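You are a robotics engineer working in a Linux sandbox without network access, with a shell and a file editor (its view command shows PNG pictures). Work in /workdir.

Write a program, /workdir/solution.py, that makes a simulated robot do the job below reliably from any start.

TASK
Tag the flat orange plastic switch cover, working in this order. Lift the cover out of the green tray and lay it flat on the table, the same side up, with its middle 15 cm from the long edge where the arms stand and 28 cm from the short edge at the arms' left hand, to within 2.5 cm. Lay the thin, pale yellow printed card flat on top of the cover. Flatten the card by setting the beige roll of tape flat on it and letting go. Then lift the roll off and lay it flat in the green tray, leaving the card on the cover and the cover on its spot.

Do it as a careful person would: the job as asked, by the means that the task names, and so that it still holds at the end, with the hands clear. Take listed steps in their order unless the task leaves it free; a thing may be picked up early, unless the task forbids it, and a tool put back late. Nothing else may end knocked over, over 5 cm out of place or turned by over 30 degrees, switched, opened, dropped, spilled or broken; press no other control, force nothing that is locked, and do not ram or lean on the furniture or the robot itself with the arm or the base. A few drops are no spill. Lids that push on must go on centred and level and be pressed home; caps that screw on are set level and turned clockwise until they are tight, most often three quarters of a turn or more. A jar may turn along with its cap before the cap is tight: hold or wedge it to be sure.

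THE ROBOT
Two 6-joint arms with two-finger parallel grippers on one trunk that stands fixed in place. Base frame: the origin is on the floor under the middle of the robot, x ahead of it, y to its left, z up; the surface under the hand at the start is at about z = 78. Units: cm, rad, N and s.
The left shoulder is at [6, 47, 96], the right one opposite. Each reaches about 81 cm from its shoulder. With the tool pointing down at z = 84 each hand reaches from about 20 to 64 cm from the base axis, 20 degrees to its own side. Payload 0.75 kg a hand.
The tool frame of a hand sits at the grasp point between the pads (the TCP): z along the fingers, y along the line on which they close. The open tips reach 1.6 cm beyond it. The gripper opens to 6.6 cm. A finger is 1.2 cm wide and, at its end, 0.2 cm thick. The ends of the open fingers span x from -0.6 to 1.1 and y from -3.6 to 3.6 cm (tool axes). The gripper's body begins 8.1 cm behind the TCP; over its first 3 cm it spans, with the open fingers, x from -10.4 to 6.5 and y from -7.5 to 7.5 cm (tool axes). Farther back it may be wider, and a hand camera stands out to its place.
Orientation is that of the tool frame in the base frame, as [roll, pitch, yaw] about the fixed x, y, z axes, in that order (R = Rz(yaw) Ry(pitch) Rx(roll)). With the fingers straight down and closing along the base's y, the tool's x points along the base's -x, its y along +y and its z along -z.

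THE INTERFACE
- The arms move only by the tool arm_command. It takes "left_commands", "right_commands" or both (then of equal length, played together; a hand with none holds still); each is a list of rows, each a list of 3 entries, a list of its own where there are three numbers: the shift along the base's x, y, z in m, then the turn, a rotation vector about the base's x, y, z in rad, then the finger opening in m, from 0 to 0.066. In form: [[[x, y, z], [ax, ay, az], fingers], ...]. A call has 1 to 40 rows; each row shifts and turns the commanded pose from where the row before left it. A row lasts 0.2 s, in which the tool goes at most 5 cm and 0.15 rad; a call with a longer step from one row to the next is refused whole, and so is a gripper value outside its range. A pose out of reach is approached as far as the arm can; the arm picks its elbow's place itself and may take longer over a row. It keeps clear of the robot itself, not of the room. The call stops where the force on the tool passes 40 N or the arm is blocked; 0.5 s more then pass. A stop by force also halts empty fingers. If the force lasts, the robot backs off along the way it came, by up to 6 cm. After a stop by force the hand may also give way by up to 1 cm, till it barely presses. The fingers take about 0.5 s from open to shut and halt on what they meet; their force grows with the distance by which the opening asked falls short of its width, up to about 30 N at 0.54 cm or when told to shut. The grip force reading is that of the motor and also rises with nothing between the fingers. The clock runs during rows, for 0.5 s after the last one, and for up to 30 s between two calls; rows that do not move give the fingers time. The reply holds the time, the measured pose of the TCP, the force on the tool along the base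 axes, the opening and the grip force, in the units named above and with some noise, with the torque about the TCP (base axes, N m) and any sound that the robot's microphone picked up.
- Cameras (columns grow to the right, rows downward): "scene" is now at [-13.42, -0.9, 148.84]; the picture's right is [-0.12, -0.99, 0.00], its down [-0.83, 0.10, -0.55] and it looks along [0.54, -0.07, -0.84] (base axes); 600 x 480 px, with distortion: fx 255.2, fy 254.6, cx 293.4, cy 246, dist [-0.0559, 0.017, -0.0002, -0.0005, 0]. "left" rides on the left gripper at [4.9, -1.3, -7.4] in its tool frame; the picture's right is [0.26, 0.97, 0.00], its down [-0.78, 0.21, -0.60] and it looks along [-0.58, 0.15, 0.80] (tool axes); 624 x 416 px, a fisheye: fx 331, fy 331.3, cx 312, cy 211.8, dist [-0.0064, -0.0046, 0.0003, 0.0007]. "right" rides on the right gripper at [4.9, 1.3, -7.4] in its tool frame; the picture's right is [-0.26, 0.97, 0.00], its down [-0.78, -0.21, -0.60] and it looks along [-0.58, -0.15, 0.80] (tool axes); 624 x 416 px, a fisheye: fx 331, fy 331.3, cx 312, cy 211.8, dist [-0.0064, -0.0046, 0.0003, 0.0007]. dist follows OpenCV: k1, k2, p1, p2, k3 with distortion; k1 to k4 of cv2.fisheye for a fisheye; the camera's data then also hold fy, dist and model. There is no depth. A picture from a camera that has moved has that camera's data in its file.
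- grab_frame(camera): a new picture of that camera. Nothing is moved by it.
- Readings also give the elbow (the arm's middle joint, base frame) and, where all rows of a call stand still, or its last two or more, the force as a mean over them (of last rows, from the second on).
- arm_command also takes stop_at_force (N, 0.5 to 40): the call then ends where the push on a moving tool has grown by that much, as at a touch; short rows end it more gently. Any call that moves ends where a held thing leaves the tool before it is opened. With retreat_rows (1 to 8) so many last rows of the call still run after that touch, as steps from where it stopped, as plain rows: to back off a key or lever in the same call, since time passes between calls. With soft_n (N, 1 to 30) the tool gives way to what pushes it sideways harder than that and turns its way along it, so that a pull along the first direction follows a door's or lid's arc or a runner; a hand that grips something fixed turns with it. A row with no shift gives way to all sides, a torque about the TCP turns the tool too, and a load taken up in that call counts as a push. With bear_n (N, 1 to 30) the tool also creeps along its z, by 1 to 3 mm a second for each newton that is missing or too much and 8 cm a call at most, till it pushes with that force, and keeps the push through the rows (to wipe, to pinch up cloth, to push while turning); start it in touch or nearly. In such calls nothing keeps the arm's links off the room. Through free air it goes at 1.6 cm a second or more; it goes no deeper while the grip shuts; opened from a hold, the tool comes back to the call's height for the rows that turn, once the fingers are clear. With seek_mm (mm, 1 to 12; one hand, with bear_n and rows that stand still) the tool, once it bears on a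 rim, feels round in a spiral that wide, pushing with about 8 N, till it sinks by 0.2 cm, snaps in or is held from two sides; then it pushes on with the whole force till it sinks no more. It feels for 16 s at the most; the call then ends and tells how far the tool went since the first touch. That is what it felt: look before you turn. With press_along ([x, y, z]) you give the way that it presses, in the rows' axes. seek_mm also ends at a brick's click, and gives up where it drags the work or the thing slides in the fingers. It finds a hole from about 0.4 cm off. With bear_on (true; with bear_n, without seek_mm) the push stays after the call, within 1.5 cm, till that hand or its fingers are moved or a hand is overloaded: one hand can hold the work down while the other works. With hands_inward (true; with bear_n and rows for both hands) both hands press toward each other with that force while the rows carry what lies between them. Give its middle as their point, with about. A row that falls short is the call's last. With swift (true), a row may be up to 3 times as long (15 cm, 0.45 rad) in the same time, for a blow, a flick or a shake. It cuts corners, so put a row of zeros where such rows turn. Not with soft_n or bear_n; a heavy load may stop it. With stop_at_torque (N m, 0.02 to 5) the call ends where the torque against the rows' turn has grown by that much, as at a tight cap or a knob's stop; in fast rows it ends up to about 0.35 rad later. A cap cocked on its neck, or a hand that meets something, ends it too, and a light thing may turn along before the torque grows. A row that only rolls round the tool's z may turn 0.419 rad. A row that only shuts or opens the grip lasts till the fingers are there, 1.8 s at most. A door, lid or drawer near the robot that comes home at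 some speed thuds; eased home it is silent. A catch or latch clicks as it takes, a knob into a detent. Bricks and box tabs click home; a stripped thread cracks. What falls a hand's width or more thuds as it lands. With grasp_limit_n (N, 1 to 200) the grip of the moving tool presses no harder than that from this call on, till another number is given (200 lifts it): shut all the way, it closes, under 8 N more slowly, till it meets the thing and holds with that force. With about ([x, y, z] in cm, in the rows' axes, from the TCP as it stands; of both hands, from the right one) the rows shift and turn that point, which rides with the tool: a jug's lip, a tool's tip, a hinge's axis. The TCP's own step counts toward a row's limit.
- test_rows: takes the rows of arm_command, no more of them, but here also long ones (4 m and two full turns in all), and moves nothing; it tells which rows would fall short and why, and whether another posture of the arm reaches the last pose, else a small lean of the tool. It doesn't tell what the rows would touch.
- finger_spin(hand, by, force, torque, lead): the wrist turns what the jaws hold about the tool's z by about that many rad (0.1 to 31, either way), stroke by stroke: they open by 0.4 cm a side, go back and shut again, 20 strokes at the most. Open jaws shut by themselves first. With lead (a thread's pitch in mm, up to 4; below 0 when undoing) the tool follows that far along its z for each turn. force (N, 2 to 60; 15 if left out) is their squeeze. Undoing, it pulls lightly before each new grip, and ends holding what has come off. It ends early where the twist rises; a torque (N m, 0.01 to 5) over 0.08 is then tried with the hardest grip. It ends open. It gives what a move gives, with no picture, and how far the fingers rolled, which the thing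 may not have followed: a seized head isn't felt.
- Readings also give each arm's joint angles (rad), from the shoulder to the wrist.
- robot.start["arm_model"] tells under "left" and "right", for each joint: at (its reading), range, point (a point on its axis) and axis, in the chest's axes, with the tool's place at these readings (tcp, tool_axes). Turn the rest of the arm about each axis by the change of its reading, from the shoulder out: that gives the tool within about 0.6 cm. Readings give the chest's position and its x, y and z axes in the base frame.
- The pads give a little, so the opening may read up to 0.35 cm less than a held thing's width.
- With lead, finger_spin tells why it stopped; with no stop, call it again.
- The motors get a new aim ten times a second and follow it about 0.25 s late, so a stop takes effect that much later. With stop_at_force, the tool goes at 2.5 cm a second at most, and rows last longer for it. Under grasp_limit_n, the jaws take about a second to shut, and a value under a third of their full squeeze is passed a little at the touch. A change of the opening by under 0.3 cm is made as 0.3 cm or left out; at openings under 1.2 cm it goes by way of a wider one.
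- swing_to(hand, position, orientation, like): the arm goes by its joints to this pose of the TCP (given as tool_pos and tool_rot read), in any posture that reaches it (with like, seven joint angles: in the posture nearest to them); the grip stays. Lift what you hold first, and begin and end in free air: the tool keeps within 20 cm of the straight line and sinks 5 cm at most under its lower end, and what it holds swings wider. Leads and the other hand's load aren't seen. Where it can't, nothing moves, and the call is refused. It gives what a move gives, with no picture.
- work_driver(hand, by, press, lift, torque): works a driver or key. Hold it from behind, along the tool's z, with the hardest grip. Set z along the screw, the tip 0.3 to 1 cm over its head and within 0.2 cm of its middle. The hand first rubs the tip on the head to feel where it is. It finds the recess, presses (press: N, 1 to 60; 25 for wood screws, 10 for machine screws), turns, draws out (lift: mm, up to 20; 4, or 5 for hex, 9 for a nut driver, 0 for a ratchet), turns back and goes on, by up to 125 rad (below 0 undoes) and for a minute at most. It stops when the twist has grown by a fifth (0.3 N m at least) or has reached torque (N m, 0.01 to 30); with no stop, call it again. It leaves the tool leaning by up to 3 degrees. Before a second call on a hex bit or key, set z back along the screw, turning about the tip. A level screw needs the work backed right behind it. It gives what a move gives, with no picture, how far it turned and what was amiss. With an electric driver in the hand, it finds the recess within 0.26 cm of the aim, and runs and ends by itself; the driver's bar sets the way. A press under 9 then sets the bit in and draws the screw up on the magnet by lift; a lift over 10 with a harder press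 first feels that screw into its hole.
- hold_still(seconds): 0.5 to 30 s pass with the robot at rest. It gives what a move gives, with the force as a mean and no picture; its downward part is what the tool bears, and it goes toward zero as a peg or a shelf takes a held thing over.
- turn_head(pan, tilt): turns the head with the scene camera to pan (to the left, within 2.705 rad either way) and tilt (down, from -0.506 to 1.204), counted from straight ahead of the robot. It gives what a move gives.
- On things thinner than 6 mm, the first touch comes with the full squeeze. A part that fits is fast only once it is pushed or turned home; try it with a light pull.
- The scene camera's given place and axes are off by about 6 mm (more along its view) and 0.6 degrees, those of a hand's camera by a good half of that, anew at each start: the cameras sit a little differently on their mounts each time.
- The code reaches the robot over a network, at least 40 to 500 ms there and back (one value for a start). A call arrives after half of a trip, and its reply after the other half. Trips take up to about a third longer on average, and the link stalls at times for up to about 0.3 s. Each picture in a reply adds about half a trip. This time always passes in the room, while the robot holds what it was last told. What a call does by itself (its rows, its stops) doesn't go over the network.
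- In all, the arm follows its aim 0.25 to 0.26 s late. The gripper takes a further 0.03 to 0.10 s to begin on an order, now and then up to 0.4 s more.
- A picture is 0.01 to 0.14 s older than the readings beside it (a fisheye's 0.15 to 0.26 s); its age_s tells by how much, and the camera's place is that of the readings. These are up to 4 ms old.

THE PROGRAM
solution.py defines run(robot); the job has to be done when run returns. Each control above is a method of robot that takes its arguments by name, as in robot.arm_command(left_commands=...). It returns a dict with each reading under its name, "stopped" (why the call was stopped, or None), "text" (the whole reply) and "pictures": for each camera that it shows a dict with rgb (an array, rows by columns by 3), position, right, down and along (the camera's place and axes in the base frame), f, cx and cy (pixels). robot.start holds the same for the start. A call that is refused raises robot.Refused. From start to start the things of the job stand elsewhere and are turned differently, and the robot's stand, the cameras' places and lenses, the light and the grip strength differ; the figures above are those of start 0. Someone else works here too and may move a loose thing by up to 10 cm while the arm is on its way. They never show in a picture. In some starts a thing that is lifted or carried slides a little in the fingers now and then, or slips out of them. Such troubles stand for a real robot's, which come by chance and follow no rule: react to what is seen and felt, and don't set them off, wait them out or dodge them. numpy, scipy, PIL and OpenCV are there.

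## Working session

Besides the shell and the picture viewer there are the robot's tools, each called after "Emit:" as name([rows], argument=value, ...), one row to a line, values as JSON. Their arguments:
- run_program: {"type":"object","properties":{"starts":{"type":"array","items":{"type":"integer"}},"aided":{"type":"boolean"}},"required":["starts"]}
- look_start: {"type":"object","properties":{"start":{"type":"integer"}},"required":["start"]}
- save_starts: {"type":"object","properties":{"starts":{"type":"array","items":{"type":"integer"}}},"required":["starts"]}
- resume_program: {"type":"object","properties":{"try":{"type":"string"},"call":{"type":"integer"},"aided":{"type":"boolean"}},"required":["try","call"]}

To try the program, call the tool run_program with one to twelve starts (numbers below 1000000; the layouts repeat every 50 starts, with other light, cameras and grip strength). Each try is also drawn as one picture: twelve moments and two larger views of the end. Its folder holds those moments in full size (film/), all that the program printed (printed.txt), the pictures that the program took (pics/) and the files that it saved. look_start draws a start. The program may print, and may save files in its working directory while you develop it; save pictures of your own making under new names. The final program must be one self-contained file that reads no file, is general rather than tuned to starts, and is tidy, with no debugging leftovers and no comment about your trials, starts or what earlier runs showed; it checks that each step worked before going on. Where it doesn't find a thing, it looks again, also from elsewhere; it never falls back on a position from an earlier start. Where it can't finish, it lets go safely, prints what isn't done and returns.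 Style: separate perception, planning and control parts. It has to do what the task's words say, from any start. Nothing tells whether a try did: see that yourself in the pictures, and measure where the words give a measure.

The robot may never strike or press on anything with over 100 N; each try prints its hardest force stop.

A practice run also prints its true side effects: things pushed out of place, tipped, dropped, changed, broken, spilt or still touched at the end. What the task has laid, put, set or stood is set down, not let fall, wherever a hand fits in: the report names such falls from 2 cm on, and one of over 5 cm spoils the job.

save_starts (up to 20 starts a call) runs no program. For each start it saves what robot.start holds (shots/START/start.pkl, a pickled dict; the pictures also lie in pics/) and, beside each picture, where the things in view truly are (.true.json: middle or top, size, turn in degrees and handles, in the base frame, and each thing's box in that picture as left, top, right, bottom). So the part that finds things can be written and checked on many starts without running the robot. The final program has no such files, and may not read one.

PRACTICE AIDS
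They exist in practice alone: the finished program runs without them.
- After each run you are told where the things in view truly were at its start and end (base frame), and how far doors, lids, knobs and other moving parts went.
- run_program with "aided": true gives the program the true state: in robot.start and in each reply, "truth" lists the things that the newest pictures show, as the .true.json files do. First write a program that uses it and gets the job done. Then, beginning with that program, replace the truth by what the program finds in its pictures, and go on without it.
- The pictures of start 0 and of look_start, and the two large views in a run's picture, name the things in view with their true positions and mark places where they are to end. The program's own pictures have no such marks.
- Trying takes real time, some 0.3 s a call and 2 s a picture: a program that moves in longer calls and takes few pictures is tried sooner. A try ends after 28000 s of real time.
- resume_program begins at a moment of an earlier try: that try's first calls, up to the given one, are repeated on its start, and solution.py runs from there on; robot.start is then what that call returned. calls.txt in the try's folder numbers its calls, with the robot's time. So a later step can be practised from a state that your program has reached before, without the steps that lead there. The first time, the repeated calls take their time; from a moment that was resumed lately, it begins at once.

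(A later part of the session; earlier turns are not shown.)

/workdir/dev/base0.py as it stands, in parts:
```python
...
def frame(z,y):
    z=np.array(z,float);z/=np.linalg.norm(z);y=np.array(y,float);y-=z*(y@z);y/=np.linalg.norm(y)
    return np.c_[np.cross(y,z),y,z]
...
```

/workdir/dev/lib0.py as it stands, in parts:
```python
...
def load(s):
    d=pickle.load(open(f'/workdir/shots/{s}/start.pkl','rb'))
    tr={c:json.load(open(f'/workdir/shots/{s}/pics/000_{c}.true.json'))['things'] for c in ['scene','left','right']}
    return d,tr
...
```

View /tmp/m.png

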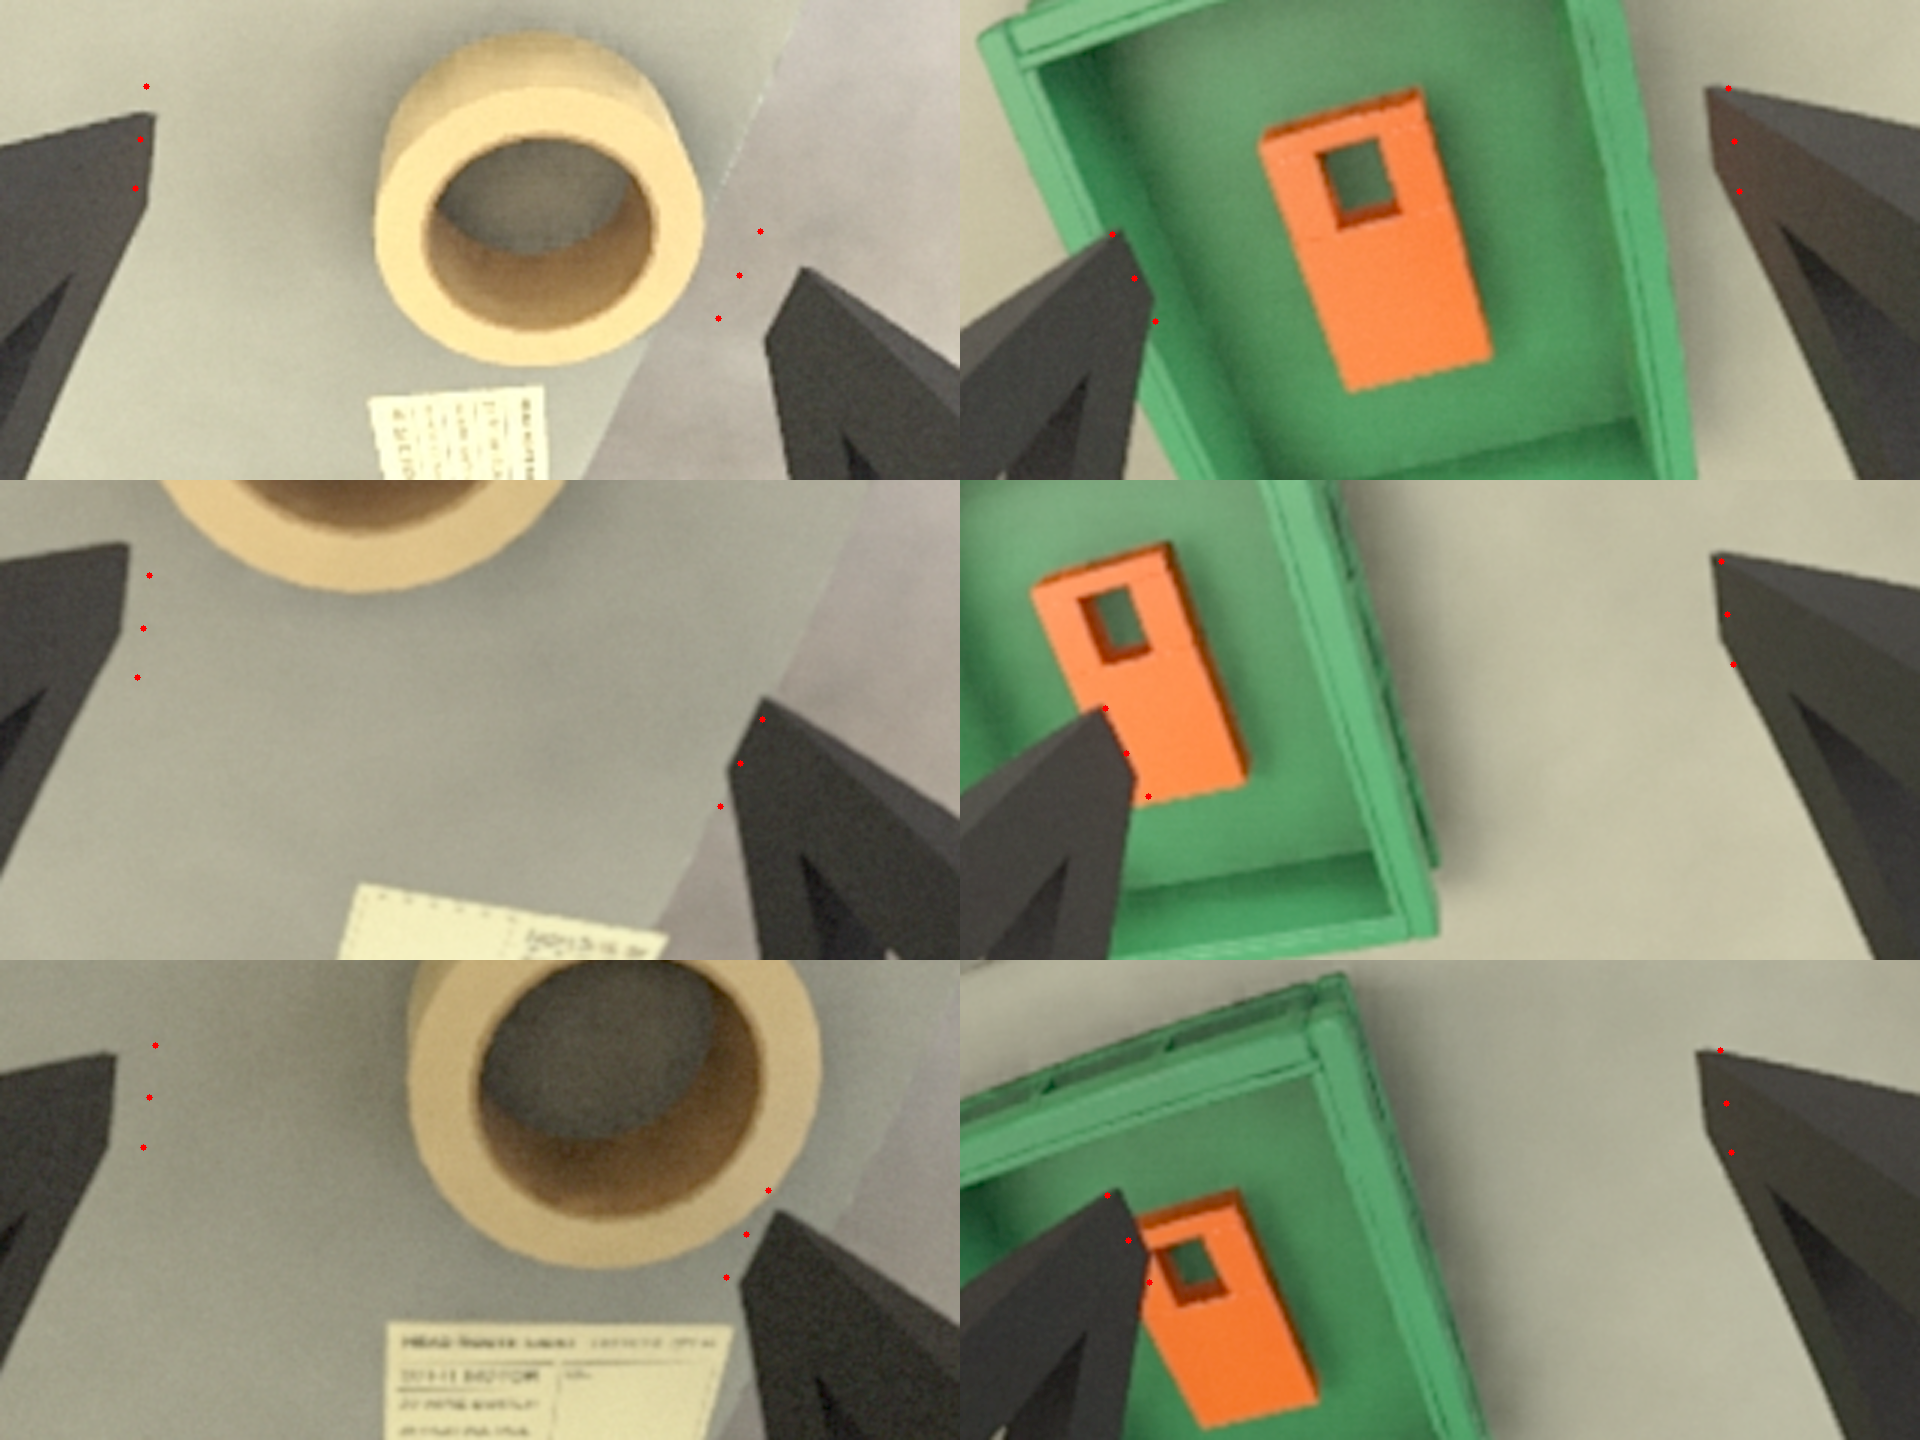

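```bash
cd /workdir/dev; cat > t5.py <<'E'
from lib0 import *
np.set_printoptions(precision=2,suppress=True,linewidth=200)
rows=[]
for s in (3,6,8,9,11,2):
    d,tr=load(s); row=[]
    for c in('left','scene'):
        im=d['pictures'][c]['rgb']
        if c=='scene':
            b=[t['box'] for t in tr['scene'] if t['name']=='tape roll'][0]; x,y=b[0]-30,b[1]-75
            im=cv2.resize(im[y:y+140,x:x+210],(624,416),interpolation=cv2.INTER_CUBIC)
        f=np.log(cv2.GaussianBlur(im.astype('f4'),(0,0),1)+8)
        for v in ([f[...,0]-f[...,2]] if c=='left' else [])+[f[...,0]-f[...,1]]*1:
            lo,hi=(-0.1,1.2) if len(row)==0 else (-0.15,0.35)
            row.append(cv2.applyColorMap(np.clip((v-lo)/(hi-lo)*255,0,255).astype('u1'),cv2.COLORMAP_TURBO))
        if c=='scene': row.append(im[:,:,::-1])
    rows.append(np.hstack(row))
cv2.imwrite('/tmp/m.png',cv2.resize(np.vstack(rows),None,fx=0.62,fy=0.62,interpolation=cv2.INTER_AREA))
E
python3 t5.py
```

```text
(no output)
```

View /tmp/m.png

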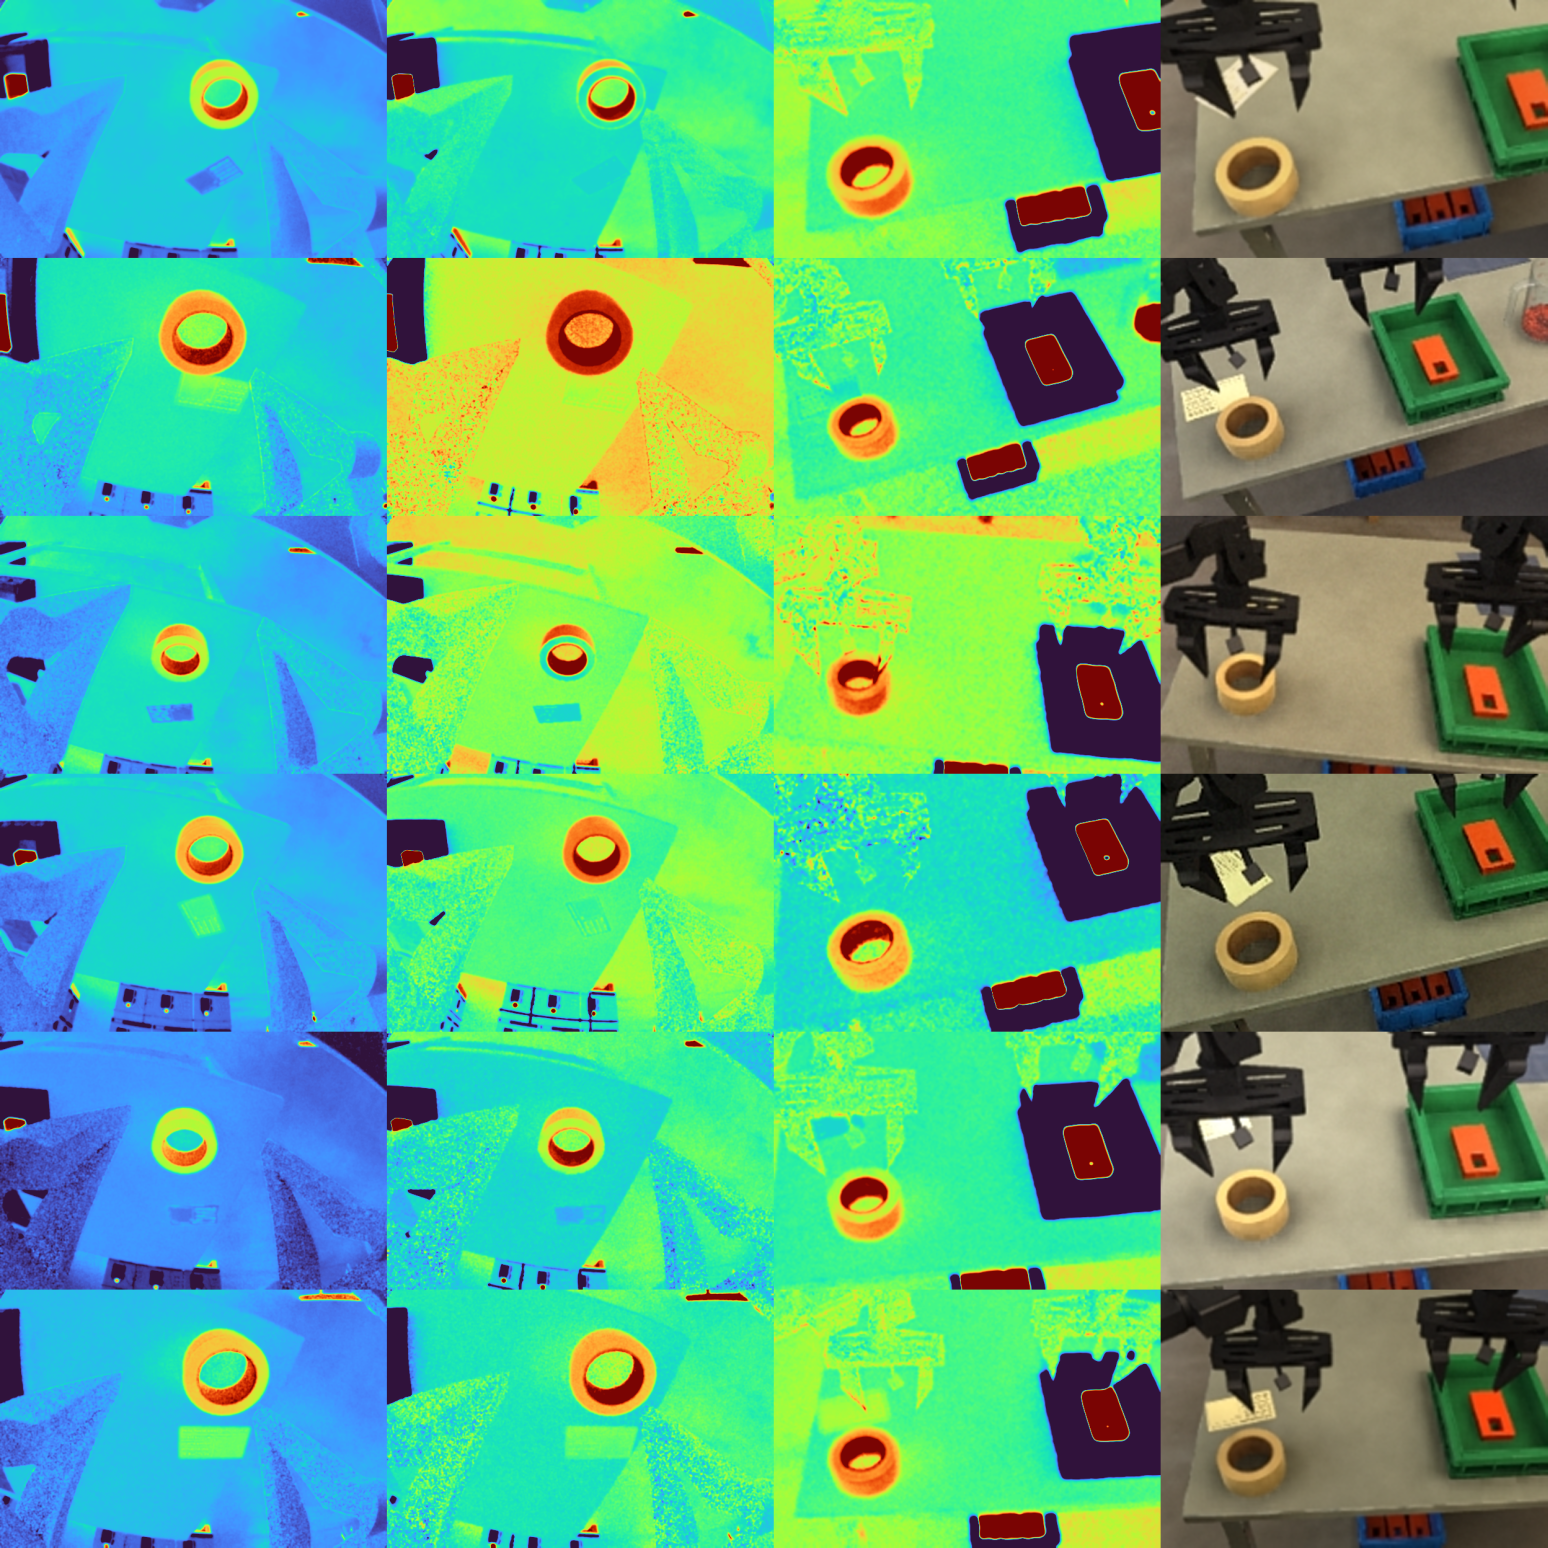

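```bash
mkdir -p /workdir/src; cd /workdir/src; cat > 00_head.py <<'E'
"""Tag the switch cover: cover onto its spot, card onto the cover, flatten it with the roll, roll into the tray.

The file has four parts: geometry and the sizes of things, perception, planning, control.
Lengths are in cm and angles in rad, in the robot's base frame, unless a name says otherwise.
"""
from dataclasses import dataclass
from itertools import product

import cv2
import numpy as np
from scipy.optimize import least_squares
from scipy.spatial.transform import Rotation

# ======================================================================================================
# Geometry and the sizes of things
# ======================================================================================================

UP = np.array([0.0, 0.0, 1.0])
TABLE_Z = 78.0
SPOT_FROM_NEAR_EDGE = 15.0
SPOT_FROM_LEFT_EDGE = 28.0
TRAY_FLOOR = 0.8
TRAY_INSIDE = (22.0, 16.0)
ROLL_BORE = 7.6
FULL_OPENING = 6.6
TIP = 1.6                       # how far the fingertips reach beyond the TCP


def turn(vector):
    return Rotation.from_rotvec(vector).as_matrix()


def turn_vector(axes):
    return Rotation.from_matrix(axes).as_rotvec()


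def about_z(angle):
    c, s = np.cos(angle), np.sin(angle)
    return np.array([[c, -s, 0.0], [s, c, 0.0], [0.0, 0.0, 1.0]])


def about_y(angle):
    c, s = np.cos(angle), np.sin(angle)
    return np.array([[c, 0.0, s], [0.0, 1.0, 0.0], [-s, 0.0, c]])


def heading(angle):
    return np.array([np.cos(angle), np.sin(angle), 0.0])


def wrap(angle, period=2 * np.pi):
    return (angle + period / 2) % period - period / 2


def unit(vectors):
    return vectors / (np.linalg.norm(vectors, axis=-1, keepdims=True) + 1e-12)


def flat_distance(a, b):
    return float(np.hypot(a[0] - b[0], a[1] - b[1]))


@dataclass
class Pose:
    """A position and three axes (the columns of a rotation matrix)."""
    position: np.ndarray
    axes: np.ndarray

    @staticmethod
    def flat(x, y, z, yaw=0.0):
        return Pose(np.array([x, y, z], float), about_z(yaw))

    def __matmul__(self, other):
        return Pose(self.place(other.position), self.axes @ other.axes)

    def inverse(self):
        return Pose(-self.axes.T @ self.position, self.axes.T)

    def place(self, points):
        return np.asarray(points, float) @ self.axes.T + self.position

    def local(self, points):
        return (np.asarray(points, float) - self.position) @ self.axes

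    def shifted(self, shift):
        return Pose(self.position + shift, self.axes)

    def raised(self, height):
        return self.shifted(height * UP)

    def toward(self, other, share):
        swing = turn_vector(other.axes @ self.axes.T)
        return Pose(self.position + share * (other.position - self.position), turn(share * swing) @ self.axes)

    @property
    def yaw(self):
        return float(np.arctan2(self.axes[1, 0] - self.axes[0, 1], self.axes[0, 0] + self.axes[1, 1]))

    @property
    def tilt(self):
        return float(np.arccos(np.clip(self.axes[2, 2], -1.0, 1.0)))

    def levelling(self):
        """The smallest rotation that makes this pose's z axis vertical."""
        return turn(unit(np.cross(self.axes[:, 2], UP)) * self.tilt)


@dataclass(frozen=True)
class Shape:
    """A box or an upright cylinder; its frame sits in the middle of its underside."""
    name: str
    length: float
    width: float
    height: float
    round: bool = False

    def rim(self, z, size=None):
        if self.round:
            angles = np.linspace(0.0, 2 * np.pi, 40, endpoint=False)
            flat = np.c_[np.cos(angles), np.sin(angles)] * (size or self.width) / 2
        else:
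            flat = np.array([[1, 1], [-1, 1], [-1, -1], [1, -1]]) * [self.length / 2, self.width / 2]
        return np.c_[flat, np.full(len(flat), z)]

    @property
    def corners(self):
        return np.vstack([self.rim(0.0), self.rim(self.height)]) if self.height else self.rim(0.0)

    def distance(self, points):
        """Signed distance of points (in the shape's frame) from its surface."""
        points = np.asarray(points, float)
        tall = np.abs(points[..., 2:] - self.height / 2) - self.height / 2
        if self.round:
            wide = np.linalg.norm(points[..., :2], axis=-1, keepdims=True) - self.width / 2
        else:
            wide = np.abs(points[..., :2]) - [self.length / 2, self.width / 2]
        gaps = np.concatenate([wide, tall], axis=-1)
        return np.linalg.norm(np.maximum(gaps, 0.0), axis=-1) + np.minimum(gaps.max(axis=-1), 0.0)


COVER = Shape("cover", 11.0, 6.0, 1.8)
CARD = Shape("card", 12.7, 7.6, 0.0)
ROLL = Shape("roll", 11.0, 11.0, 4.8, round=True)
TRAY = Shape("tray", 26.0, 20.0, 6.0)


E
cat > 10_view.py <<'E'
# ======================================================================================================
# Perception
# ======================================================================================================

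class View:
    """One picture together with its camera."""

    def __init__(self, picture, offset=0.0):
        self.rgb = np.asarray(picture["rgb"], np.float32)
        self.rows, self.columns = self.rgb.shape[:2]
        axes = np.array([picture["right"], picture["down"], picture["along"]], float).T
        self.camera = Pose(np.asarray(picture["position"], float) + offset, turn(turn_vector(axes)))
        self.focal = float(picture["f"])
        self.matrix = np.array([[self.focal, 0, picture["cx"]],
                                [0, picture.get("fy", self.focal), picture["cy"]], [0, 0, 1]], float)
        self.dist = np.asarray(picture["dist"], float)
        self.fisheye = picture.get("model") == "fisheye"
        smooth = cv2.GaussianBlur(self.rgb, (0, 0), 0.8)
        self.logs = np.log(smooth + 8.0)
        brightest, dimmest = smooth.max(axis=2), smooth.min(axis=2)
        self.black = (brightest < 0.3 * np.percentile(brightest, 90)) & (brightest - dimmest < 0.4 * brightest + 8)

    def project(self, points):
        local = self.camera.local(points)
        sideways = np.hypot(local[..., 0], local[..., 1]) + 1e-9
        angle = np.minimum(np.arctan2(sideways, local[..., 2]), 1.4 if self.fisheye else 1.1)
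        if self.fisheye:
            radius = angle * np.polyval([*self.dist[3::-1], 1.0], angle ** 2)
        else:
            radius = np.tan(angle) * np.polyval([*self.dist[[4, 1, 0]], 1.0], np.tan(angle) ** 2)
        return local[..., :2] * (radius / sideways)[..., None] * np.diag(self.matrix)[:2] + self.matrix[:2, 2]

    def rays(self, pixels):
        undistort = cv2.fisheye.undistortPoints if self.fisheye else cv2.undistortPoints
        flat = undistort(np.asarray(pixels, float).reshape(-1, 1, 2), self.matrix, self.dist)[:, 0]
        return unit(np.c_[flat, np.ones(len(flat))]) @ self.camera.axes.T

    def on_plane(self, pixels, plane):
        """Where the pixels' rays meet the x-y plane of a pose, in that pose's frame."""
        origin, rays = plane.local(self.camera.position), self.rays(pixels) @ plane.axes
        reach = -origin[2] / np.where(rays[:, 2] * origin[2] < -1e-3, rays[:, 2], -1e-3 * np.sign(origin[2]))
        return origin + reach[:, None] * rays

    def inside(self, pixels, margin=0.0):
        return np.all((pixels >= margin) & (pixels <= np.array([self.columns, self.rows]) - 1 - margin), axis=-1)

    @staticmethod
    def sample(image, pixels):
        """Interpolated values of an image at a two-dimensional array of pixels."""
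        pixels = np.asarray(pixels, np.float32)
        return cv2.remap(image.astype(np.float32), pixels[..., 0], pixels[..., 1], cv2.INTER_LINEAR,
                         borderMode=cv2.BORDER_REPLICATE)


def colour_map(view, shape):
    """A map that is high on the thing, and the levels at which to try cutting it."""
    red, green, blue = np.moveaxis(view.logs, 2, 0)
    warm = red - blue
    if shape is COVER:
        return red - green, (0.55, 0.35)
    if shape is TRAY:
        return green - np.maximum(red, blue), (0.2,)
    plain = ~view.black & (np.abs(red - green) < 0.25) & (np.abs(warm - 0.2) < 0.45)
    usual = float(np.median(warm[plain])) if plain.any() else 0.2
    if shape is ROLL:
        beige = ~view.black & (red - green > -0.12) & (red - green < 0.4 * warm + 0.15)
        return np.where(beige, warm, usual), usual + np.array([0.3, 0.42, 0.2])
    size = 5 if view.fisheye else 3
    bright = cv2.morphologyEx(green, cv2.MORPH_CLOSE, np.ones((size, size), np.uint8))
    bright[warm > usual + 0.38] = 0.0
    return bright, np.percentile(bright, 99.97) - np.array([0.06, 0.12, 0.2, 0.3, 0.42])


def sharpen(view, pixels, normals):
    """Moves border pixels along their normals to where the colour is halfway between both sides."""
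    half = 3.0 if view.fisheye else 2.0
    steps = np.linspace(-half, half, 13)
    colours = view.sample(view.rgb, pixels[:, None] + steps[:, None] * normals[:, None])
    change = colours[:, :1] - colours[:, -1:]
    share = ((colours - colours[:, -1:]) * change).sum(axis=2) / ((change ** 2).sum(axis=2) + 1e-6)
    share = np.clip(share, 0.0, 1.0)
    shift = (share[:, 1:] + share[:, :-1]).mean(axis=1) * half - half
    return pixels + shift[:, None] * normals


def border(view, contour, mask, skip_black=True):
    """Sub-pixel points of a contour, without those at the picture's edge or next to the black robot."""
    pixels = contour[:, 0].astype(float)
    along = np.roll(pixels, -3, axis=0) - np.roll(pixels, 3, axis=0)
    normals = unit(np.c_[along[:, 1], -along[:, 0]])
    if view.sample(mask, [pixels + normals]).mean() > view.sample(mask, [pixels - normals]).mean():
        normals = -normals
    keep = view.inside(pixels, 4.0)
    if skip_black:
        beyond = pixels[:, None] + np.array([1.5, 3.0, 4.5])[:, None] * normals[:, None]
        keep &= view.sample(view.black, beyond).max(axis=1) < 0.5
    return sharpen(view, pixels[keep] + 0.5 * normals[keep], normals[keep]) if keep.any() else pixels[:0]


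def cone(view, points):
    """The directions, in order, that outline a convex set of points as the camera sees it."""
    rays = unit(points - view.camera.position)
    middle = unit(rays.mean(axis=0))
    across = unit(np.cross(middle, view.camera.axes[:, 1]))
    flat = np.c_[rays @ across, rays @ np.cross(middle, across)] / (1.0 + rays @ middle)[:, None]
    depth = np.maximum(rays @ middle, 0.05)
    order = cv2.convexHull((flat * ((1.0 + depth) / depth)[:, None] * 1000).astype(np.float32), returnPoints=False)
    return rays[order[:, 0]]


def cone_gap(view, points, rays):
    """By how many pixels the rays pass outside (+) or inside (-) the outline of a convex set of points."""
    outline = cone(view, points)
    return view.focal * (rays @ unit(np.cross(np.roll(outline, -1, axis=0), outline)).T).max(axis=1)


@dataclass
class Sighting:
    """A thing's fitted pose, the share of its outline that was in view, and how much of that matched."""
    pose: Pose
    visible: float
    matched: float

    @property
    def merit(self):
        return self.visible * self.matched ** 2


@dataclass(frozen=True)
class Doubt:
    """How far a thing may be from where it is expected: sideways, in height and in tilt."""
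    sideways: float
    height: float
    tilt: float


def fit_pose(view, shape, rays, start, expected, doubt):
    """The pose near start whose outline passes through the rays."""
    corners = shape.corners
    rays = rays[::1 + len(rays) // 250]

    def pose_of(change):
        return Pose(start.position + expected.axes @ change[:3],
                    turn(expected.axes @ [change[3], change[4], 0.0]) @ start.axes @ about_z(change[5]))

    def errors(change, softness):
        gaps = cone_gap(view, pose_of(change).place(corners), rays)
        robust = np.sign(gaps) * softness * np.sqrt(np.log1p((gaps / softness) ** 2))
        return np.r_[robust, change / [10.0, 10.0, doubt.height, doubt.tilt, doubt.tilt, 1.0]]

    change = np.zeros(6)
    for softness in (6.0, 2.0, 0.7):
        change = least_squares(errors, change, args=(softness,), x_scale=[1, 1, 1, 0.1, 0.1, 0.1],
                               max_nfev=15, ftol=1e-4).x
    return pose_of(change)


def judge(view, shape, pose, pixels):
    """Compares the outline that a pose predicts with the border pixels that were found."""
    outline = cone(view, pose.place(shape.corners))
    outline = np.vstack([outline, outline[:1]])
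    run = np.r_[0.0, np.cumsum(np.linalg.norm(np.diff(outline, axis=0), axis=1))]
    stations = np.linspace(0.0, run[-1], 120, endpoint=False)
    predicted = view.project(view.camera.position + np.column_stack([np.interp(stations, run, c) for c in outline.T]))
    hidden = cv2.dilate(view.black.astype(np.uint8), np.ones((7, 7), np.uint8))
    visible = view.inside(predicted, 5.0) & (view.sample(hidden, [predicted])[0] < 0.5)
    nearest = np.linalg.norm(predicted[:, None] - pixels[None], axis=2).min(axis=1)
    matched = nearest[visible] < (2.0 if view.fisheye else 1.3)
    return Sighting(pose, float(visible.mean()), float(matched.mean()) if visible.any() else 0.0)


def first_guess(view, shape, contour, expected):
    """A rough pose from a blob's footprint, or None if the blob has the wrong size."""
    plane = expected @ Pose.flat(0, 0, shape.height / 2)
    flat = view.on_plane(cv2.convexHull(contour)[:, 0], plane)[:, :2].astype(np.float32)
    middle, sides, degrees = cv2.minAreaRect(flat)
    if not (0.25 * shape.length * shape.width < sides[0] * sides[1] and max(sides) < 1.6 * shape.length + shape.height):
        return None
    yaw = np.radians(degrees + (90.0 if sides[0] < sides[1] else 0.0))
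    return expected @ Pose.flat(*middle, 0.0, 0.0 if shape.round else wrap(yaw, np.pi))


def find(view, shape, expected, doubt):
    """Looks for a thing around its expected pose; gives the best sighting or None."""
    values, levels = colour_map(view, shape)
    best = None
    for level in levels:
        mask = cv2.morphologyEx((values > level).astype(np.uint8), cv2.MORPH_OPEN, np.ones((3, 3), np.uint8))
        contours = [c for c in cv2.findContours(mask, cv2.RETR_EXTERNAL, cv2.CHAIN_APPROX_NONE)[0] if len(c) > 20]
        guesses = [first_guess(view, shape, contour, expected) for contour in contours]
        guesses = [guess for guess in guesses if guess is not None
                   and np.linalg.norm(guess.position - expected.position) < doubt.sideways + shape.width / 2]
        for guess in guesses + ([expected] if doubt.sideways < shape.width else []):
            reach = 0.3 * shape.width * view.focal / np.linalg.norm(guess.position - view.camera.position)
            borders = [border(view, contour, mask) for contour in contours
                       if cone_gap(view, guess.place(shape.corners), view.rays(contour[::5])).min() < 0.1 * reach]
            pixels = np.vstack(borders + [np.zeros((0, 2))])
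            if len(pixels) < 20:
                continue
            pose = fit_pose(view, shape, view.rays(pixels), guess, expected, doubt)
            sighting = judge(view, shape, pose, pixels)
            offset = expected.local(pose.position)
            plausible = (np.hypot(*offset[:2]) < doubt.sideways and abs(offset[2]) < 3 * doubt.height + 0.5
                         and (expected.inverse() @ pose).tilt < 3 * doubt.tilt + 0.02)
            if plausible and (best is None or sighting.merit > best.merit):
                best = sighting
        if best is not None and best.matched > 0.95:
            break
    return best if best is not None and best.matched > 0.6 and best.visible > 0.3 else None


E
cd ../dev; cat > L.py <<'E'
import glob,pickle,json,time,sys
for _f in sorted(glob.glob('/workdir/src/*.py')): exec(compile(open(_f).read(),_f,'exec'))
np.set_printoptions(precision=2,suppress=True,linewidth=200)
NAMES={'blank switch cover':COVER,'head route card':CARD,'tape roll':ROLL,'moulder good tray':TRAY}
def load(s):
    d=pickle.load(open(f'/workdir/shots/{s}/start.pkl','rb')); tr=[]
    for c in ['scene','left','right']: tr+=json.load(open(f'/workdir/shots/{s}/pics/000_{c}.true.json'))['things']
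    return d,truth(tr)
def truth(tr):
    o={}
    for t in tr:
        if t['name'] in NAMES and 'centre' in t:
            sh=NAMES[t['name']]; o[sh]=Pose.flat(t['centre'][0],t['centre'][1],t['centre'][2]-sh.height/2,np.radians(t['yaw']))
        if t['name']=='moulder table': o['corner']=np.array([t['top'][0]-20,t['top'][1]+50])
    return o
def draw(im,view,shape,pose,col=(255,0,255)):
    o=cone(view,pose.place(shape.corners)); o=np.vstack([o,o[:1]])
    P=np.vstack([a+(b-a)*np.linspace(0,1,8)[:,None] for a,b in zip(o,o[1:])])
    cv2.polylines(im,[(view.project(view.camera.position+P)*16).astype('i4')],True,col,1,cv2.LINE_AA,4)
def bgr(v): return v.rgb[:,:,::-1].astype('u1').copy()
def mont(ims,n,sc=1,f='/tmp/m.png'):
    ims=[cv2.resize(i,(ims[0].shape[1],ims[0].shape[0])) for i in ims]
    while len(ims)%n: ims.append(np.zeros_like(ims[0]))
    m=np.vstack([np.hstack(ims[i:i+n]) for i in range(0,len(ims),n)])
    cv2.imwrite(f,cv2.resize(m,None,fx=sc,fy=sc,interpolation=cv2.INTER_AREA))
def tool(r,h): return Pose(np.array(r[h+'_tool_pos'],float),Rotation.from_euler('xyz',r[h+'_tool_rot']).as_matrix())
E
cat > t6.py <<'E'
exec(open('L.py').read())
for s in range(30):
    d,tr=load(s); out=[]
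    for c,shs in (('scene',(COVER,ROLL,CARD,TRAY)),('left',(ROLL,CARD)),('right',(COVER,))):
        v=View(d['pictures'][c])
        for sh in shs:
            t=time.time()
            e=Pose.flat(50,0,tr[sh].position[2]) if c=='scene' else tr[sh]
            r=find(v,sh,e,Doubt(60,0.01,0.001) if c=='scene' else Doubt(12,1.5,0.1))
            if r is None: out.append(f'{c[0]}:{sh.name} NONE'); continue
            p=r.pose
            if c!='scene':
                T=tool(d,c); Lv=p.levelling(); p=Pose(T.position+Lv@(p.position-T.position),Lv@p.axes)
            out.append(f"{c[0]}:{sh.name} {np.round(p.position-tr[sh].position,1)[:2 if c=='scene' else 3]} {0 if sh.round else np.degrees(wrap(p.yaw-tr[sh].yaw,np.pi)):.0f} "+(f"{np.round(np.degrees(turn_vector(Lv))[:2],1)}" if c!='scene' else '')+f" {r.visible:.1f}/{r.matched:.2f}")
    print(s,' '.join(out))
E
time python3 t6.py
```

```text
0 s:cover [0.1 1. ] -2  1.0/0.97 s:roll [0.5 1.4] 0  1.0/1.00 s:card [0.5 1.3] -1  0.7/0.99 s:tray [0.1 1.2] -0  1.0/0.97 l:roll [0.4 0.6 0.7] 0 [ 0.  -2.1] 1.0/1.00 l:card [-0.3  0.3  1.2] -1 [-0.  -1.9] 1.0/1.00 r:cover [ 0.6  0.1 -1.4] 0 [2.5 4.9] 0.9/1.00
1 s:cover [0.1 0.3] -1  1.0/0.96 s:roll [0.1 0.2] 0  1.0/1.00 s:card [2.5 2.7] 88  0.4/0.96 s:tray [0.1 0.5] -1  0.7/0.86 l:roll [-0.1 -0.1  0.1] 0 [ 2.2 -1.1] 0.8/1.00 l:card [-0.7 -0.6  0. ] -1 [1.6 0.3] 1.0/1.00 r:cover [-1.  -2.9 -0.6] -1 [-4.7  3.6] 0.7/1.00
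2 s:cover [0.2 0.7] 0  0.9/0.96 s:roll [-0.2  1.2] 0  1.0/1.00 s:card [0.1 1.4] 2  0.9/0.95 s:tray [-0.1  1. ] 0  0.5/0.98 l:roll [-0.3 -1.1  0.3] 0 [1.4 2.4] 1.0/1.00 l:card [ 3.3 -1.3  3. ] -0 [ 2.2 -5.6] 1.0/1.00 r:cover [-0.6 -4.1 -3.3] 3 [-1.2  5.9] 0.7/1.00
3 s:cover [0.9 0.6] -1  1.0/0.95 s:roll [1.  0.4] 0  1.0/1.00 s:card [1.2 0.4] 1  0.5/0.96 s:tray [0.8 0.7] -1  0.9/0.96 l:roll [-0.7 -0.2  0.1] 0 [-2.2  3.7] 1.0/1.00 l:card [-1.8  1.2  0.9] 6 [-2.7  3.3] 1.0/0.99 r:cover [-0.7  0.6 -0.7] -1 [0.4 3.8] 0.8/1.00
4 s:cover [0.5 0.5] 0  0.7/0.98 s:roll [0.5 0.5] 0  1.0/1.00 s:card [0.7 0.6] -1  0.8/0.99 s:tray [0.5 0.6] -1  0.7/0.96 l:roll [-0.9 -0.3 -0.1] 0 [-1.7  2.9] 1.0/1.00 l:card [-1.4  0.7  1. ] 3 [-1.4  1.6] 1.0/1.00 r:cover [-0.7 -0.6 -1.9] 1 [-0.6  6.9] 0.8/1.00
5 s:cover [ 0.7 -0.3] -1  1.0/1.00 s:roll [0.4 0.3] 0  0.9/1.00 s:card NONE s:tray [ 0.5 -0.1] 0  0.8/0.99 l:roll [-0.5  0.3 -0. ] 0 [ 0.6 -0.1] 1.0/1.00 l:card [-1.   1.2  0.7] 3 [ 1.1 -1.3] 1.0/1.00 r:cover [-0.6 -0.9 -0.6] -2 [-5.9 -0.7] 0.7/1.00
6 s:cover [-0.4 -0.1] 0  1.0/0.97 s:roll [-1. -0.] 0  1.0/0.99 s:card [-1.1  0.1] 1  0.8/0.83 s:tray [-0.4  0.1] 0  0.8/0.98 l:roll [-0.   0.3 -0.5] 0 [ 0.7 -1. ] 1.0/1.00 l:card [ 0.4 -0.4 -0.2] -2 [ 0.5 -2.1] 0.9/0.91 r:cover [-1.3 -4.4 -1.2] 3 [-6.8  4.9] 0.8/1.00
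7 s:cover [-0.5 -0. ] -1  1.0/0.96 s:roll [-0.8 -0.1] 0  1.0/1.00 s:card [-0.9  0. ] 1  0.6/0.96 s:tray [-0.4  0.1] 0  0.8/0.97 l:roll [ 0.1 -0.2  0.1] 0 [ 1.9 -4.7] 1.0/1.00 l:card [-0.5 -1.1  0.5] -4 [ 2.7 -4.2] 1.0/1.00 r:cover [-2.  -3.  -1.7] 1 [-3.5  2.3] 0.9/1.00
8 s:cover [0.4 0.6] -1  1.0/0.98 s:roll [0.7 0.8] 0  0.9/1.00 s:card NONE s:tray [0.4 0.8] -1  0.6/0.94 l:roll [-0.1 -1.1  0. ] 0 [-0.1  3.4] 1.0/0.95 l:card [-1.6 -1.8 -0.8] -1 [-0.4  5.4] 1.0/1.00 r:cover [-2.1 -3.  -1.6] 2 [-4.3  2.7] 1.0/1.00
9 s:cover [ 0.4 -0.6] -2  1.0/0.99 s:roll [ 0.4 -0. ] 0  1.0/1.00 s:card [0.5 0.1] 2  0.4/0.86 s:tray [ 0.3 -0.4] -0  0.7/0.99 l:roll [-0.8  1.2 -0.4] 0 [ 0.1 -3.9] 1.0/1.00 l:card [-0.7  1.9  0.8] 2 [ 0.4 -5.8] 1.0/1.00 r:cover [-1.6 -1.5 -2. ] 2 [-0.7  5.7] 1.0/1.00
10 s:cover [ 1.1 -1.5] -2  1.0/0.96 s:roll [ 0.4 -0.9] 0  0.9/1.00 s:card NONE s:tray [ 0.5 -1.3] -0  0.8/0.99 l:roll [ 0.7 -0.3 -0.3] 0 [-1.6  1.8] 0.8/1.00 l:card [-0.1 -1.3  0.4] -2 [-1.5  2. ] 1.0/0.99 r:cover [-2.5 -4.7 -1.4] 1 [-5.   4.2] 1.0/1.00
11 s:cover [ 1.  -0.1] -1  1.0/0.99 s:roll [0.7 0.3] 0  1.0/1.00 s:card [ 13.4 -49.7] 71  0.6/0.81 s:tray [1.  0.1] -0  0.8/0.98 l:roll [-0.7  0.1  0.2] 0 [0.6 0.6] 1.0/1.00 l:card [-1.2  0.   0.1] 0 [0.5 1. ] 1.0/0.98 r:cover [-1.7 -3.1 -2.7] 1 [-0.8  4.7] 0.8/1.00
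12 s:cover [ 1.2 -0.4] -1  0.9/0.96 s:roll [ 0.5 -0. ] 0  0.9/1.00 s:card [-5.6  3.5] -44  0.5/0.79 s:tray [ 0.8 -0.1] 0  0.7/0.96 l:roll [ 0.5 -0.5 -0.6] 0 [-1.2  3.8] 1.0/1.00 l:card [ 0.5 -1.7  0.1] -3 [-1.4  3.2] 1.0/1.00 r:cover [-2.4 -2.8 -2.2] -0 [-4.5  3.6] 0.8/1.00
13 s:cover [-0.7  0. ] -3  1.0/0.97 s:roll [-0.5 -0.1] 0  0.9/1.00 s:card [-0.7 -0.3] 0  0.3/1.00 s:tray [-0.6  0.2] -1  0.7/0.86 l:roll [-0.6 -0.2  0.6] 0 [ 1.3 -2.9] 1.0/1.00 l:card [-0.7 -1.   1.1] -3 [ 1.4 -2.9] 1.0/1.00 r:cover [-2.8 -2.8 -2.6] -0 [-6.6  4.1] 0.7/1.00
14 s:cover [-0.4  1.3] -3  0.8/0.99 s:roll [-0.2  1.7] 0  1.0/1.00 s:card [0.  1.9] 1  0.8/0.99 s:tray [-0.4  1.5] -0  0.5/0.98 l:roll [-0.4 -0.8 -0.6] 0 [-1.5  2.6] 1.0/1.00 l:card [-0.5 -1.1 -0.2] -1 [-1.4  1.9] 1.0/0.98 r:cover [-1.1 -2.1 -1.9] 0 [-3.9  1.4] 0.6/1.00
15 s:cover [ 0.3 -0.8] -1  1.0/1.00 s:roll [-0.4 -0.2] 0  1.0/1.00 s:card [-0.4 -0.1] -0  0.6/0.91 s:tray [ 0.2 -0.6] 0  0.7/0.95 l:roll [-0.6 -0.1 -0.5] 0 [2.2 1.6] 0.9/1.00 l:card [-0.7  0.  -0.2] 1 [1.7 0.9] 1.0/1.00 r:cover [-0.8 -2.3 -2.2] 3 [-2.9  4.3] 1.0/1.00
16 s:cover [ 1.2 -0.5] -2  0.9/0.99 s:roll [1.1 0.2] 0  1.0/0.99 s:card NONE s:tray [ 1.  -0.3] -0  0.7/0.99 l:roll [-0.2 -0.1  0.2] 0 [ 0.9 -0.5] 1.0/1.00 l:card [-1.2  0.3  1.1] 0 [ 1.5 -0.6] 1.0/1.00 r:cover [-1.6 -2.9 -1.9] -1 [-2.2  1.9] 1.0/1.00
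17 s:cover [ 1.5 -1. ] -1  0.8/0.98 s:roll [ 1.2 -0.5] 0  1.0/1.00 s:card [ 1.4 -0.4] 0  0.5/1.00 s:tray [ 1.2 -0.8] -0  0.7/0.97 l:roll [ 0.1 -0.   0.3] 0 [-1.   1.5] 1.0/1.00 l:card [-1.1  0.  -0.1] 1 [-1.4  3. ] 1.0/1.00 r:cover [-0.8 -2.9 -2.5] 1 [-2.   1.9] 0.6/1.00
18 s:cover [0.9 1.1] -2  1.0/0.99 s:roll [0.8 1.5] 0  0.4/0.96 s:card NONE s:tray [0.8 1.4] 0  0.8/0.99 l:roll [ 0.5 -0.1 -0.3] 0 [ 2.2 -1.4] 1.0/1.00 l:card [ 2.  -1.1  8.5] -5 [ -1.  -12.5] 1.0/0.77 r:cover [-2.6 -3.6 -2.6] 1 [-5.4  5.6] 0.9/1.00
19 s:cover [-0.   0.3] -2  1.0/0.89 s:roll [-0.2  0.2] 0  1.0/1.00 s:card NONE s:tray [-0.   0.4] -0  0.9/0.96 l:roll [ 0.1  1.  -0.1] 0 [-2.5  1. ] 1.0/1.00 l:card [-1.4  2.  -0.4] 3 [-3.1  2.4] 1.0/1.00 r:cover [ 2.6  0.2 -1. ] -2 [ 4.5 -2. ] 0.3/1.00
20 s:cover [0.1 0.8] -2  1.0/0.97 s:roll [0.  1.1] 0  1.0/1.00 s:card NONE s:tray [-0.1  1.1] -0  0.9/0.99 l:roll [-0.7 -0.8 -0.1] 0 [-0.  -0.9] 1.0/1.00 l:card [-0.4 -2.1  1.2] -5 [ 1.4 -2.4] 1.0/0.98 r:cover [-2.1 -4.4 -1.6] 0 [-3.7  4.9] 0.5/1.00
21 s:cover [ 1.3 -1.2] -3  0.8/0.98 s:roll [ 1.2 -0.4] 0  0.9/1.00 s:card NONE s:tray [ 0.9 -0.9] -1  0.6/0.99 l:roll [ 0.9 -1.5 -0.6] 0 [-2.6  3.8] 1.0/1.00 l:card [ 0.2 -2.7 -0.8] -3 [-2.4  4.9] 1.0/1.00 r:cover [ 0.6 -1.2 -1.9] 5 [-1.   3.6] 0.6/0.99
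22 s:cover [2.  0.8] -2  1.0/0.96 s:roll [1.5 1.3] 0  0.9/0.99 s:card [ 13.7 -46.4] 66  0.6/0.86 s:tray [1.8 1.1] 0  0.8/0.98 l:roll [ 0.9 -0.6 -0.5] 0 [-3.1  1.8] 1.0/1.00 l:card [ 1.  -2.3 -0.4] -5 [-2.4  2.1] 1.0/0.97 r:cover [-0.5  0.4 -0.3] -2 [-3.1  0.5] 1.0/1.00
23 s:cover [-1.   1.1] 2  0.3/0.95 s:roll [-1.2  0.4] 0  1.0/1.00 s:card NONE s:tray [-1.   0.8] -0  0.7/0.91 l:roll [ 0.3 -0.   0.1] 0 [ 1.  -2.7] 1.0/1.00 l:card [-0.2 -1.2  0. ] -2 [ 1.1 -2. ] 1.0/0.98 r:cover [-0.1 -0.3 -0.8] 0 [-0.4  1.1] 0.8/1.00
24 s:cover [0.6 1. ] -2  1.0/0.94 s:roll [1.  1.1] 0  1.0/1.00 s:card [0.9 1.2] 0  0.9/1.00 s:tray [0.6 1.2] -1  1.0/0.97 l:roll [-0.2  0.4 -0.2] 0 [ 0.9 -1.7] 0.9/1.00 l:card [-0.4  0.8  0.3] 1 [ 0.9 -1.9] 1.0/1.00 r:cover [0.7 1.  0.8] 4 [2.1 1.2] 1.0/1.00
25 s:cover [-1.2  0.5] -1  0.8/0.99 s:roll [-1.   0.5] 0  1.0/1.00 s:card [-1.   0.4] 2  0.6/0.97 s:tray [-1.2  0.7] -0  0.7/0.97 l:roll [-0.6 -0.9 -0.5] 0 [2.6 2.5] 1.0/1.00 l:card [-1.  -1.   0.2] -3 [4.5 1.5] 1.0/1.00 r:cover [-0.5  0.5 -1.9] 4 [-1.8  7.4] 0.9/1.00
26 s:cover [ 0.4 -1.2] -2  0.8/0.97 s:roll [ 0.2 -0.3] 0  0.8/1.00 s:card NONE s:tray [ 0.2 -0.9] -0  0.5/0.98 l:roll [-0.4  0.8  0. ] 0 [-2.5  2. ] 1.0/1.00 l:card [-1.3  1.6  0.2] 3 [-2.2  2.4] 1.0/0.90 r:cover [-1.3 -3.8 -2. ] 2 [-2.6  2.3] 0.7/1.00
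27 s:cover [-0.   0.5] -4  1.0/0.92 s:roll [0.3 1. ] 0  1.0/1.00 s:card [0.4 1. ] -1  0.6/1.00 s:tray [-0.1  0.8] -1  0.8/0.99 l:roll [-0.  -0.8 -0.6] 0 [-0.1  3.3] 1.0/0.99 l:card [4.6 8.5 5.1] 85 [16.3 -7.1] 1.0/0.96 r:cover [-2.7 -5.  -1.5] 1 [-7.5  2.6] 0.7/1.00
28 s:cover [ 0.5 -0.9] -2  0.9/0.98 s:roll [0.6 0. ] 0  1.0/1.00 s:card NONE s:tray [ 0.2 -0.6] -1  0.8/0.99 l:roll [-0.1  0.4 -0.2] 0 [-0.9 -0.5] 1.0/1.00 l:card [-0.8  0.8  0.8] 0 [-0.2 -0.9] 1.0/1.00 r:cover [-1.3 -2.8 -3.8] 0 [1.2 8.8] 0.9/1.00
29 s:cover [ 1.8 -0.5] -2  1.0/0.99 s:roll [1.3 0.7] 0  1.0/0.99 s:card [1.9 0.7] -1  0.9/0.86 s:tray [ 1.5 -0.3] -0  1.0/0.93 l:roll [ 0.1 -0.1 -0.5] 0 [-3.3  1.9] 1.0/1.00 l:card [ 0.7 -1.4  0.3] -4 [-2.3  0.1] 1.0/1.00 r:cover [-2.9 -3.4 -1.4] 3 [-7.7  2.9] 0.9/1.00
real	0m25.633s
user	0m24.084s
sys	0m0.484s
```

```bash
cd /workdir/dev; cat > t7.py <<'E'
exec(open('L.py').read())
def zoom(v,sh,pose,size=600,mar=12):
    u=v.project(pose.place(sh.corners)); c=(u.min(0)+u.max(0))/2; r=(u.max(0)-u.min(0)).max()/2+mar; k=size/(2*r)
    M=np.array([[k,0,size/2-k*c[0]],[0,k,size/2-k*c[1]]])
    im=cv2.warpAffine(bgr(v),M,(size,size),flags=cv2.INTER_CUBIC)
    for p in u: cv2.circle(im,tuple(np.round(M@[*p,1]).astype(int)),3,(255,0,255),-1)
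    return im
if __name__=='__main__':
  ims=[]
  for s in (0,10,13):
    d,tr=load(s); v=View(d['pictures']['right']); r=find(v,COVER,tr[COVER],Doubt(12,1.5,0.1)); ims.append(zoom(v,COVER,r.pose))
  log=pickle.load(open('../runs/004_start0/log.pkl','rb')); d,tr=load(0); n=0
  for t,r in log[1:]:
    if 'right_tool_pos' in r: T=tool(r,'right')
    if 'right' in r['pictures']:
        v=View(r['pictures']['right']); f=find(v,COVER,tr[COVER],Doubt(12,1.5,0.1))
        if f:
            p=f.pose; Lv=p.levelling(); p=Pose(T.position+Lv@(p.position-T.position),Lv@p.axes)
            print(T.position,p.position-tr[COVER].position,np.degrees(p.yaw),np.degrees(turn_vector(Lv)),f.visible,f.matched)
            n+=1
            if n in(2,6,8): ims.append(zoom(v,COVER,f.pose))
  mont(ims,3)
E
python3 t7.py
```

```text
[ 44.7  -31.93  98.75] [ 0.82  0.   -0.96] 1.013259345763262 [2.12 4.04 0.  ] 0.9333333333333333 0.9910714285714286
[ 52.43 -35.24  91.92] [ 0.44  0.15 -0.85] 1.2392004505590684 [3.25 4.15 0.  ] 0.8833333333333333 0.9339622641509434
[ 52.95 -35.18  87.24] [ 0.5  0.1 -0.8] 1.6411821276707852 [2.95 3.84 0.  ] 0.7666666666666667 0.9782608695652174
[ 52.91 -35.16  83.4 ] [ 0.46  0.1  -0.8 ] 1.9793624469171307 [2.85 3.9  0.  ] 0.6666666666666666 0.9875
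[ 52.74 -35.2   88.69] [0.5  0.93 0.2 ] 3.111496848338172 [1.87 3.31 0.  ] 0.4666666666666667 1.0
[ 52.66 -34.78  91.92] [-0.06 -0.35 -0.8 ] 1.3673726145863363 [2.55 4.16 0.  ] 0.7 1.0
[ 52.67 -35.    92.11] [ 0.04  1.86 -0.85] 0.9852660358657749 [7.88 4.38 0.  ] 1.0 1.0
[ 52.78 -35.1   90.81] [-0.07  0.89 -0.49] 2.423029643550463 [2.74 3.22 0.  ] 0.9416666666666667 1.0
[ 35.39 -39.9  104.77] [ 1.09 -0.06 -0.38] 0.7278463188792801 [3.05 2.64 0.  ] 1.0 1.0
```

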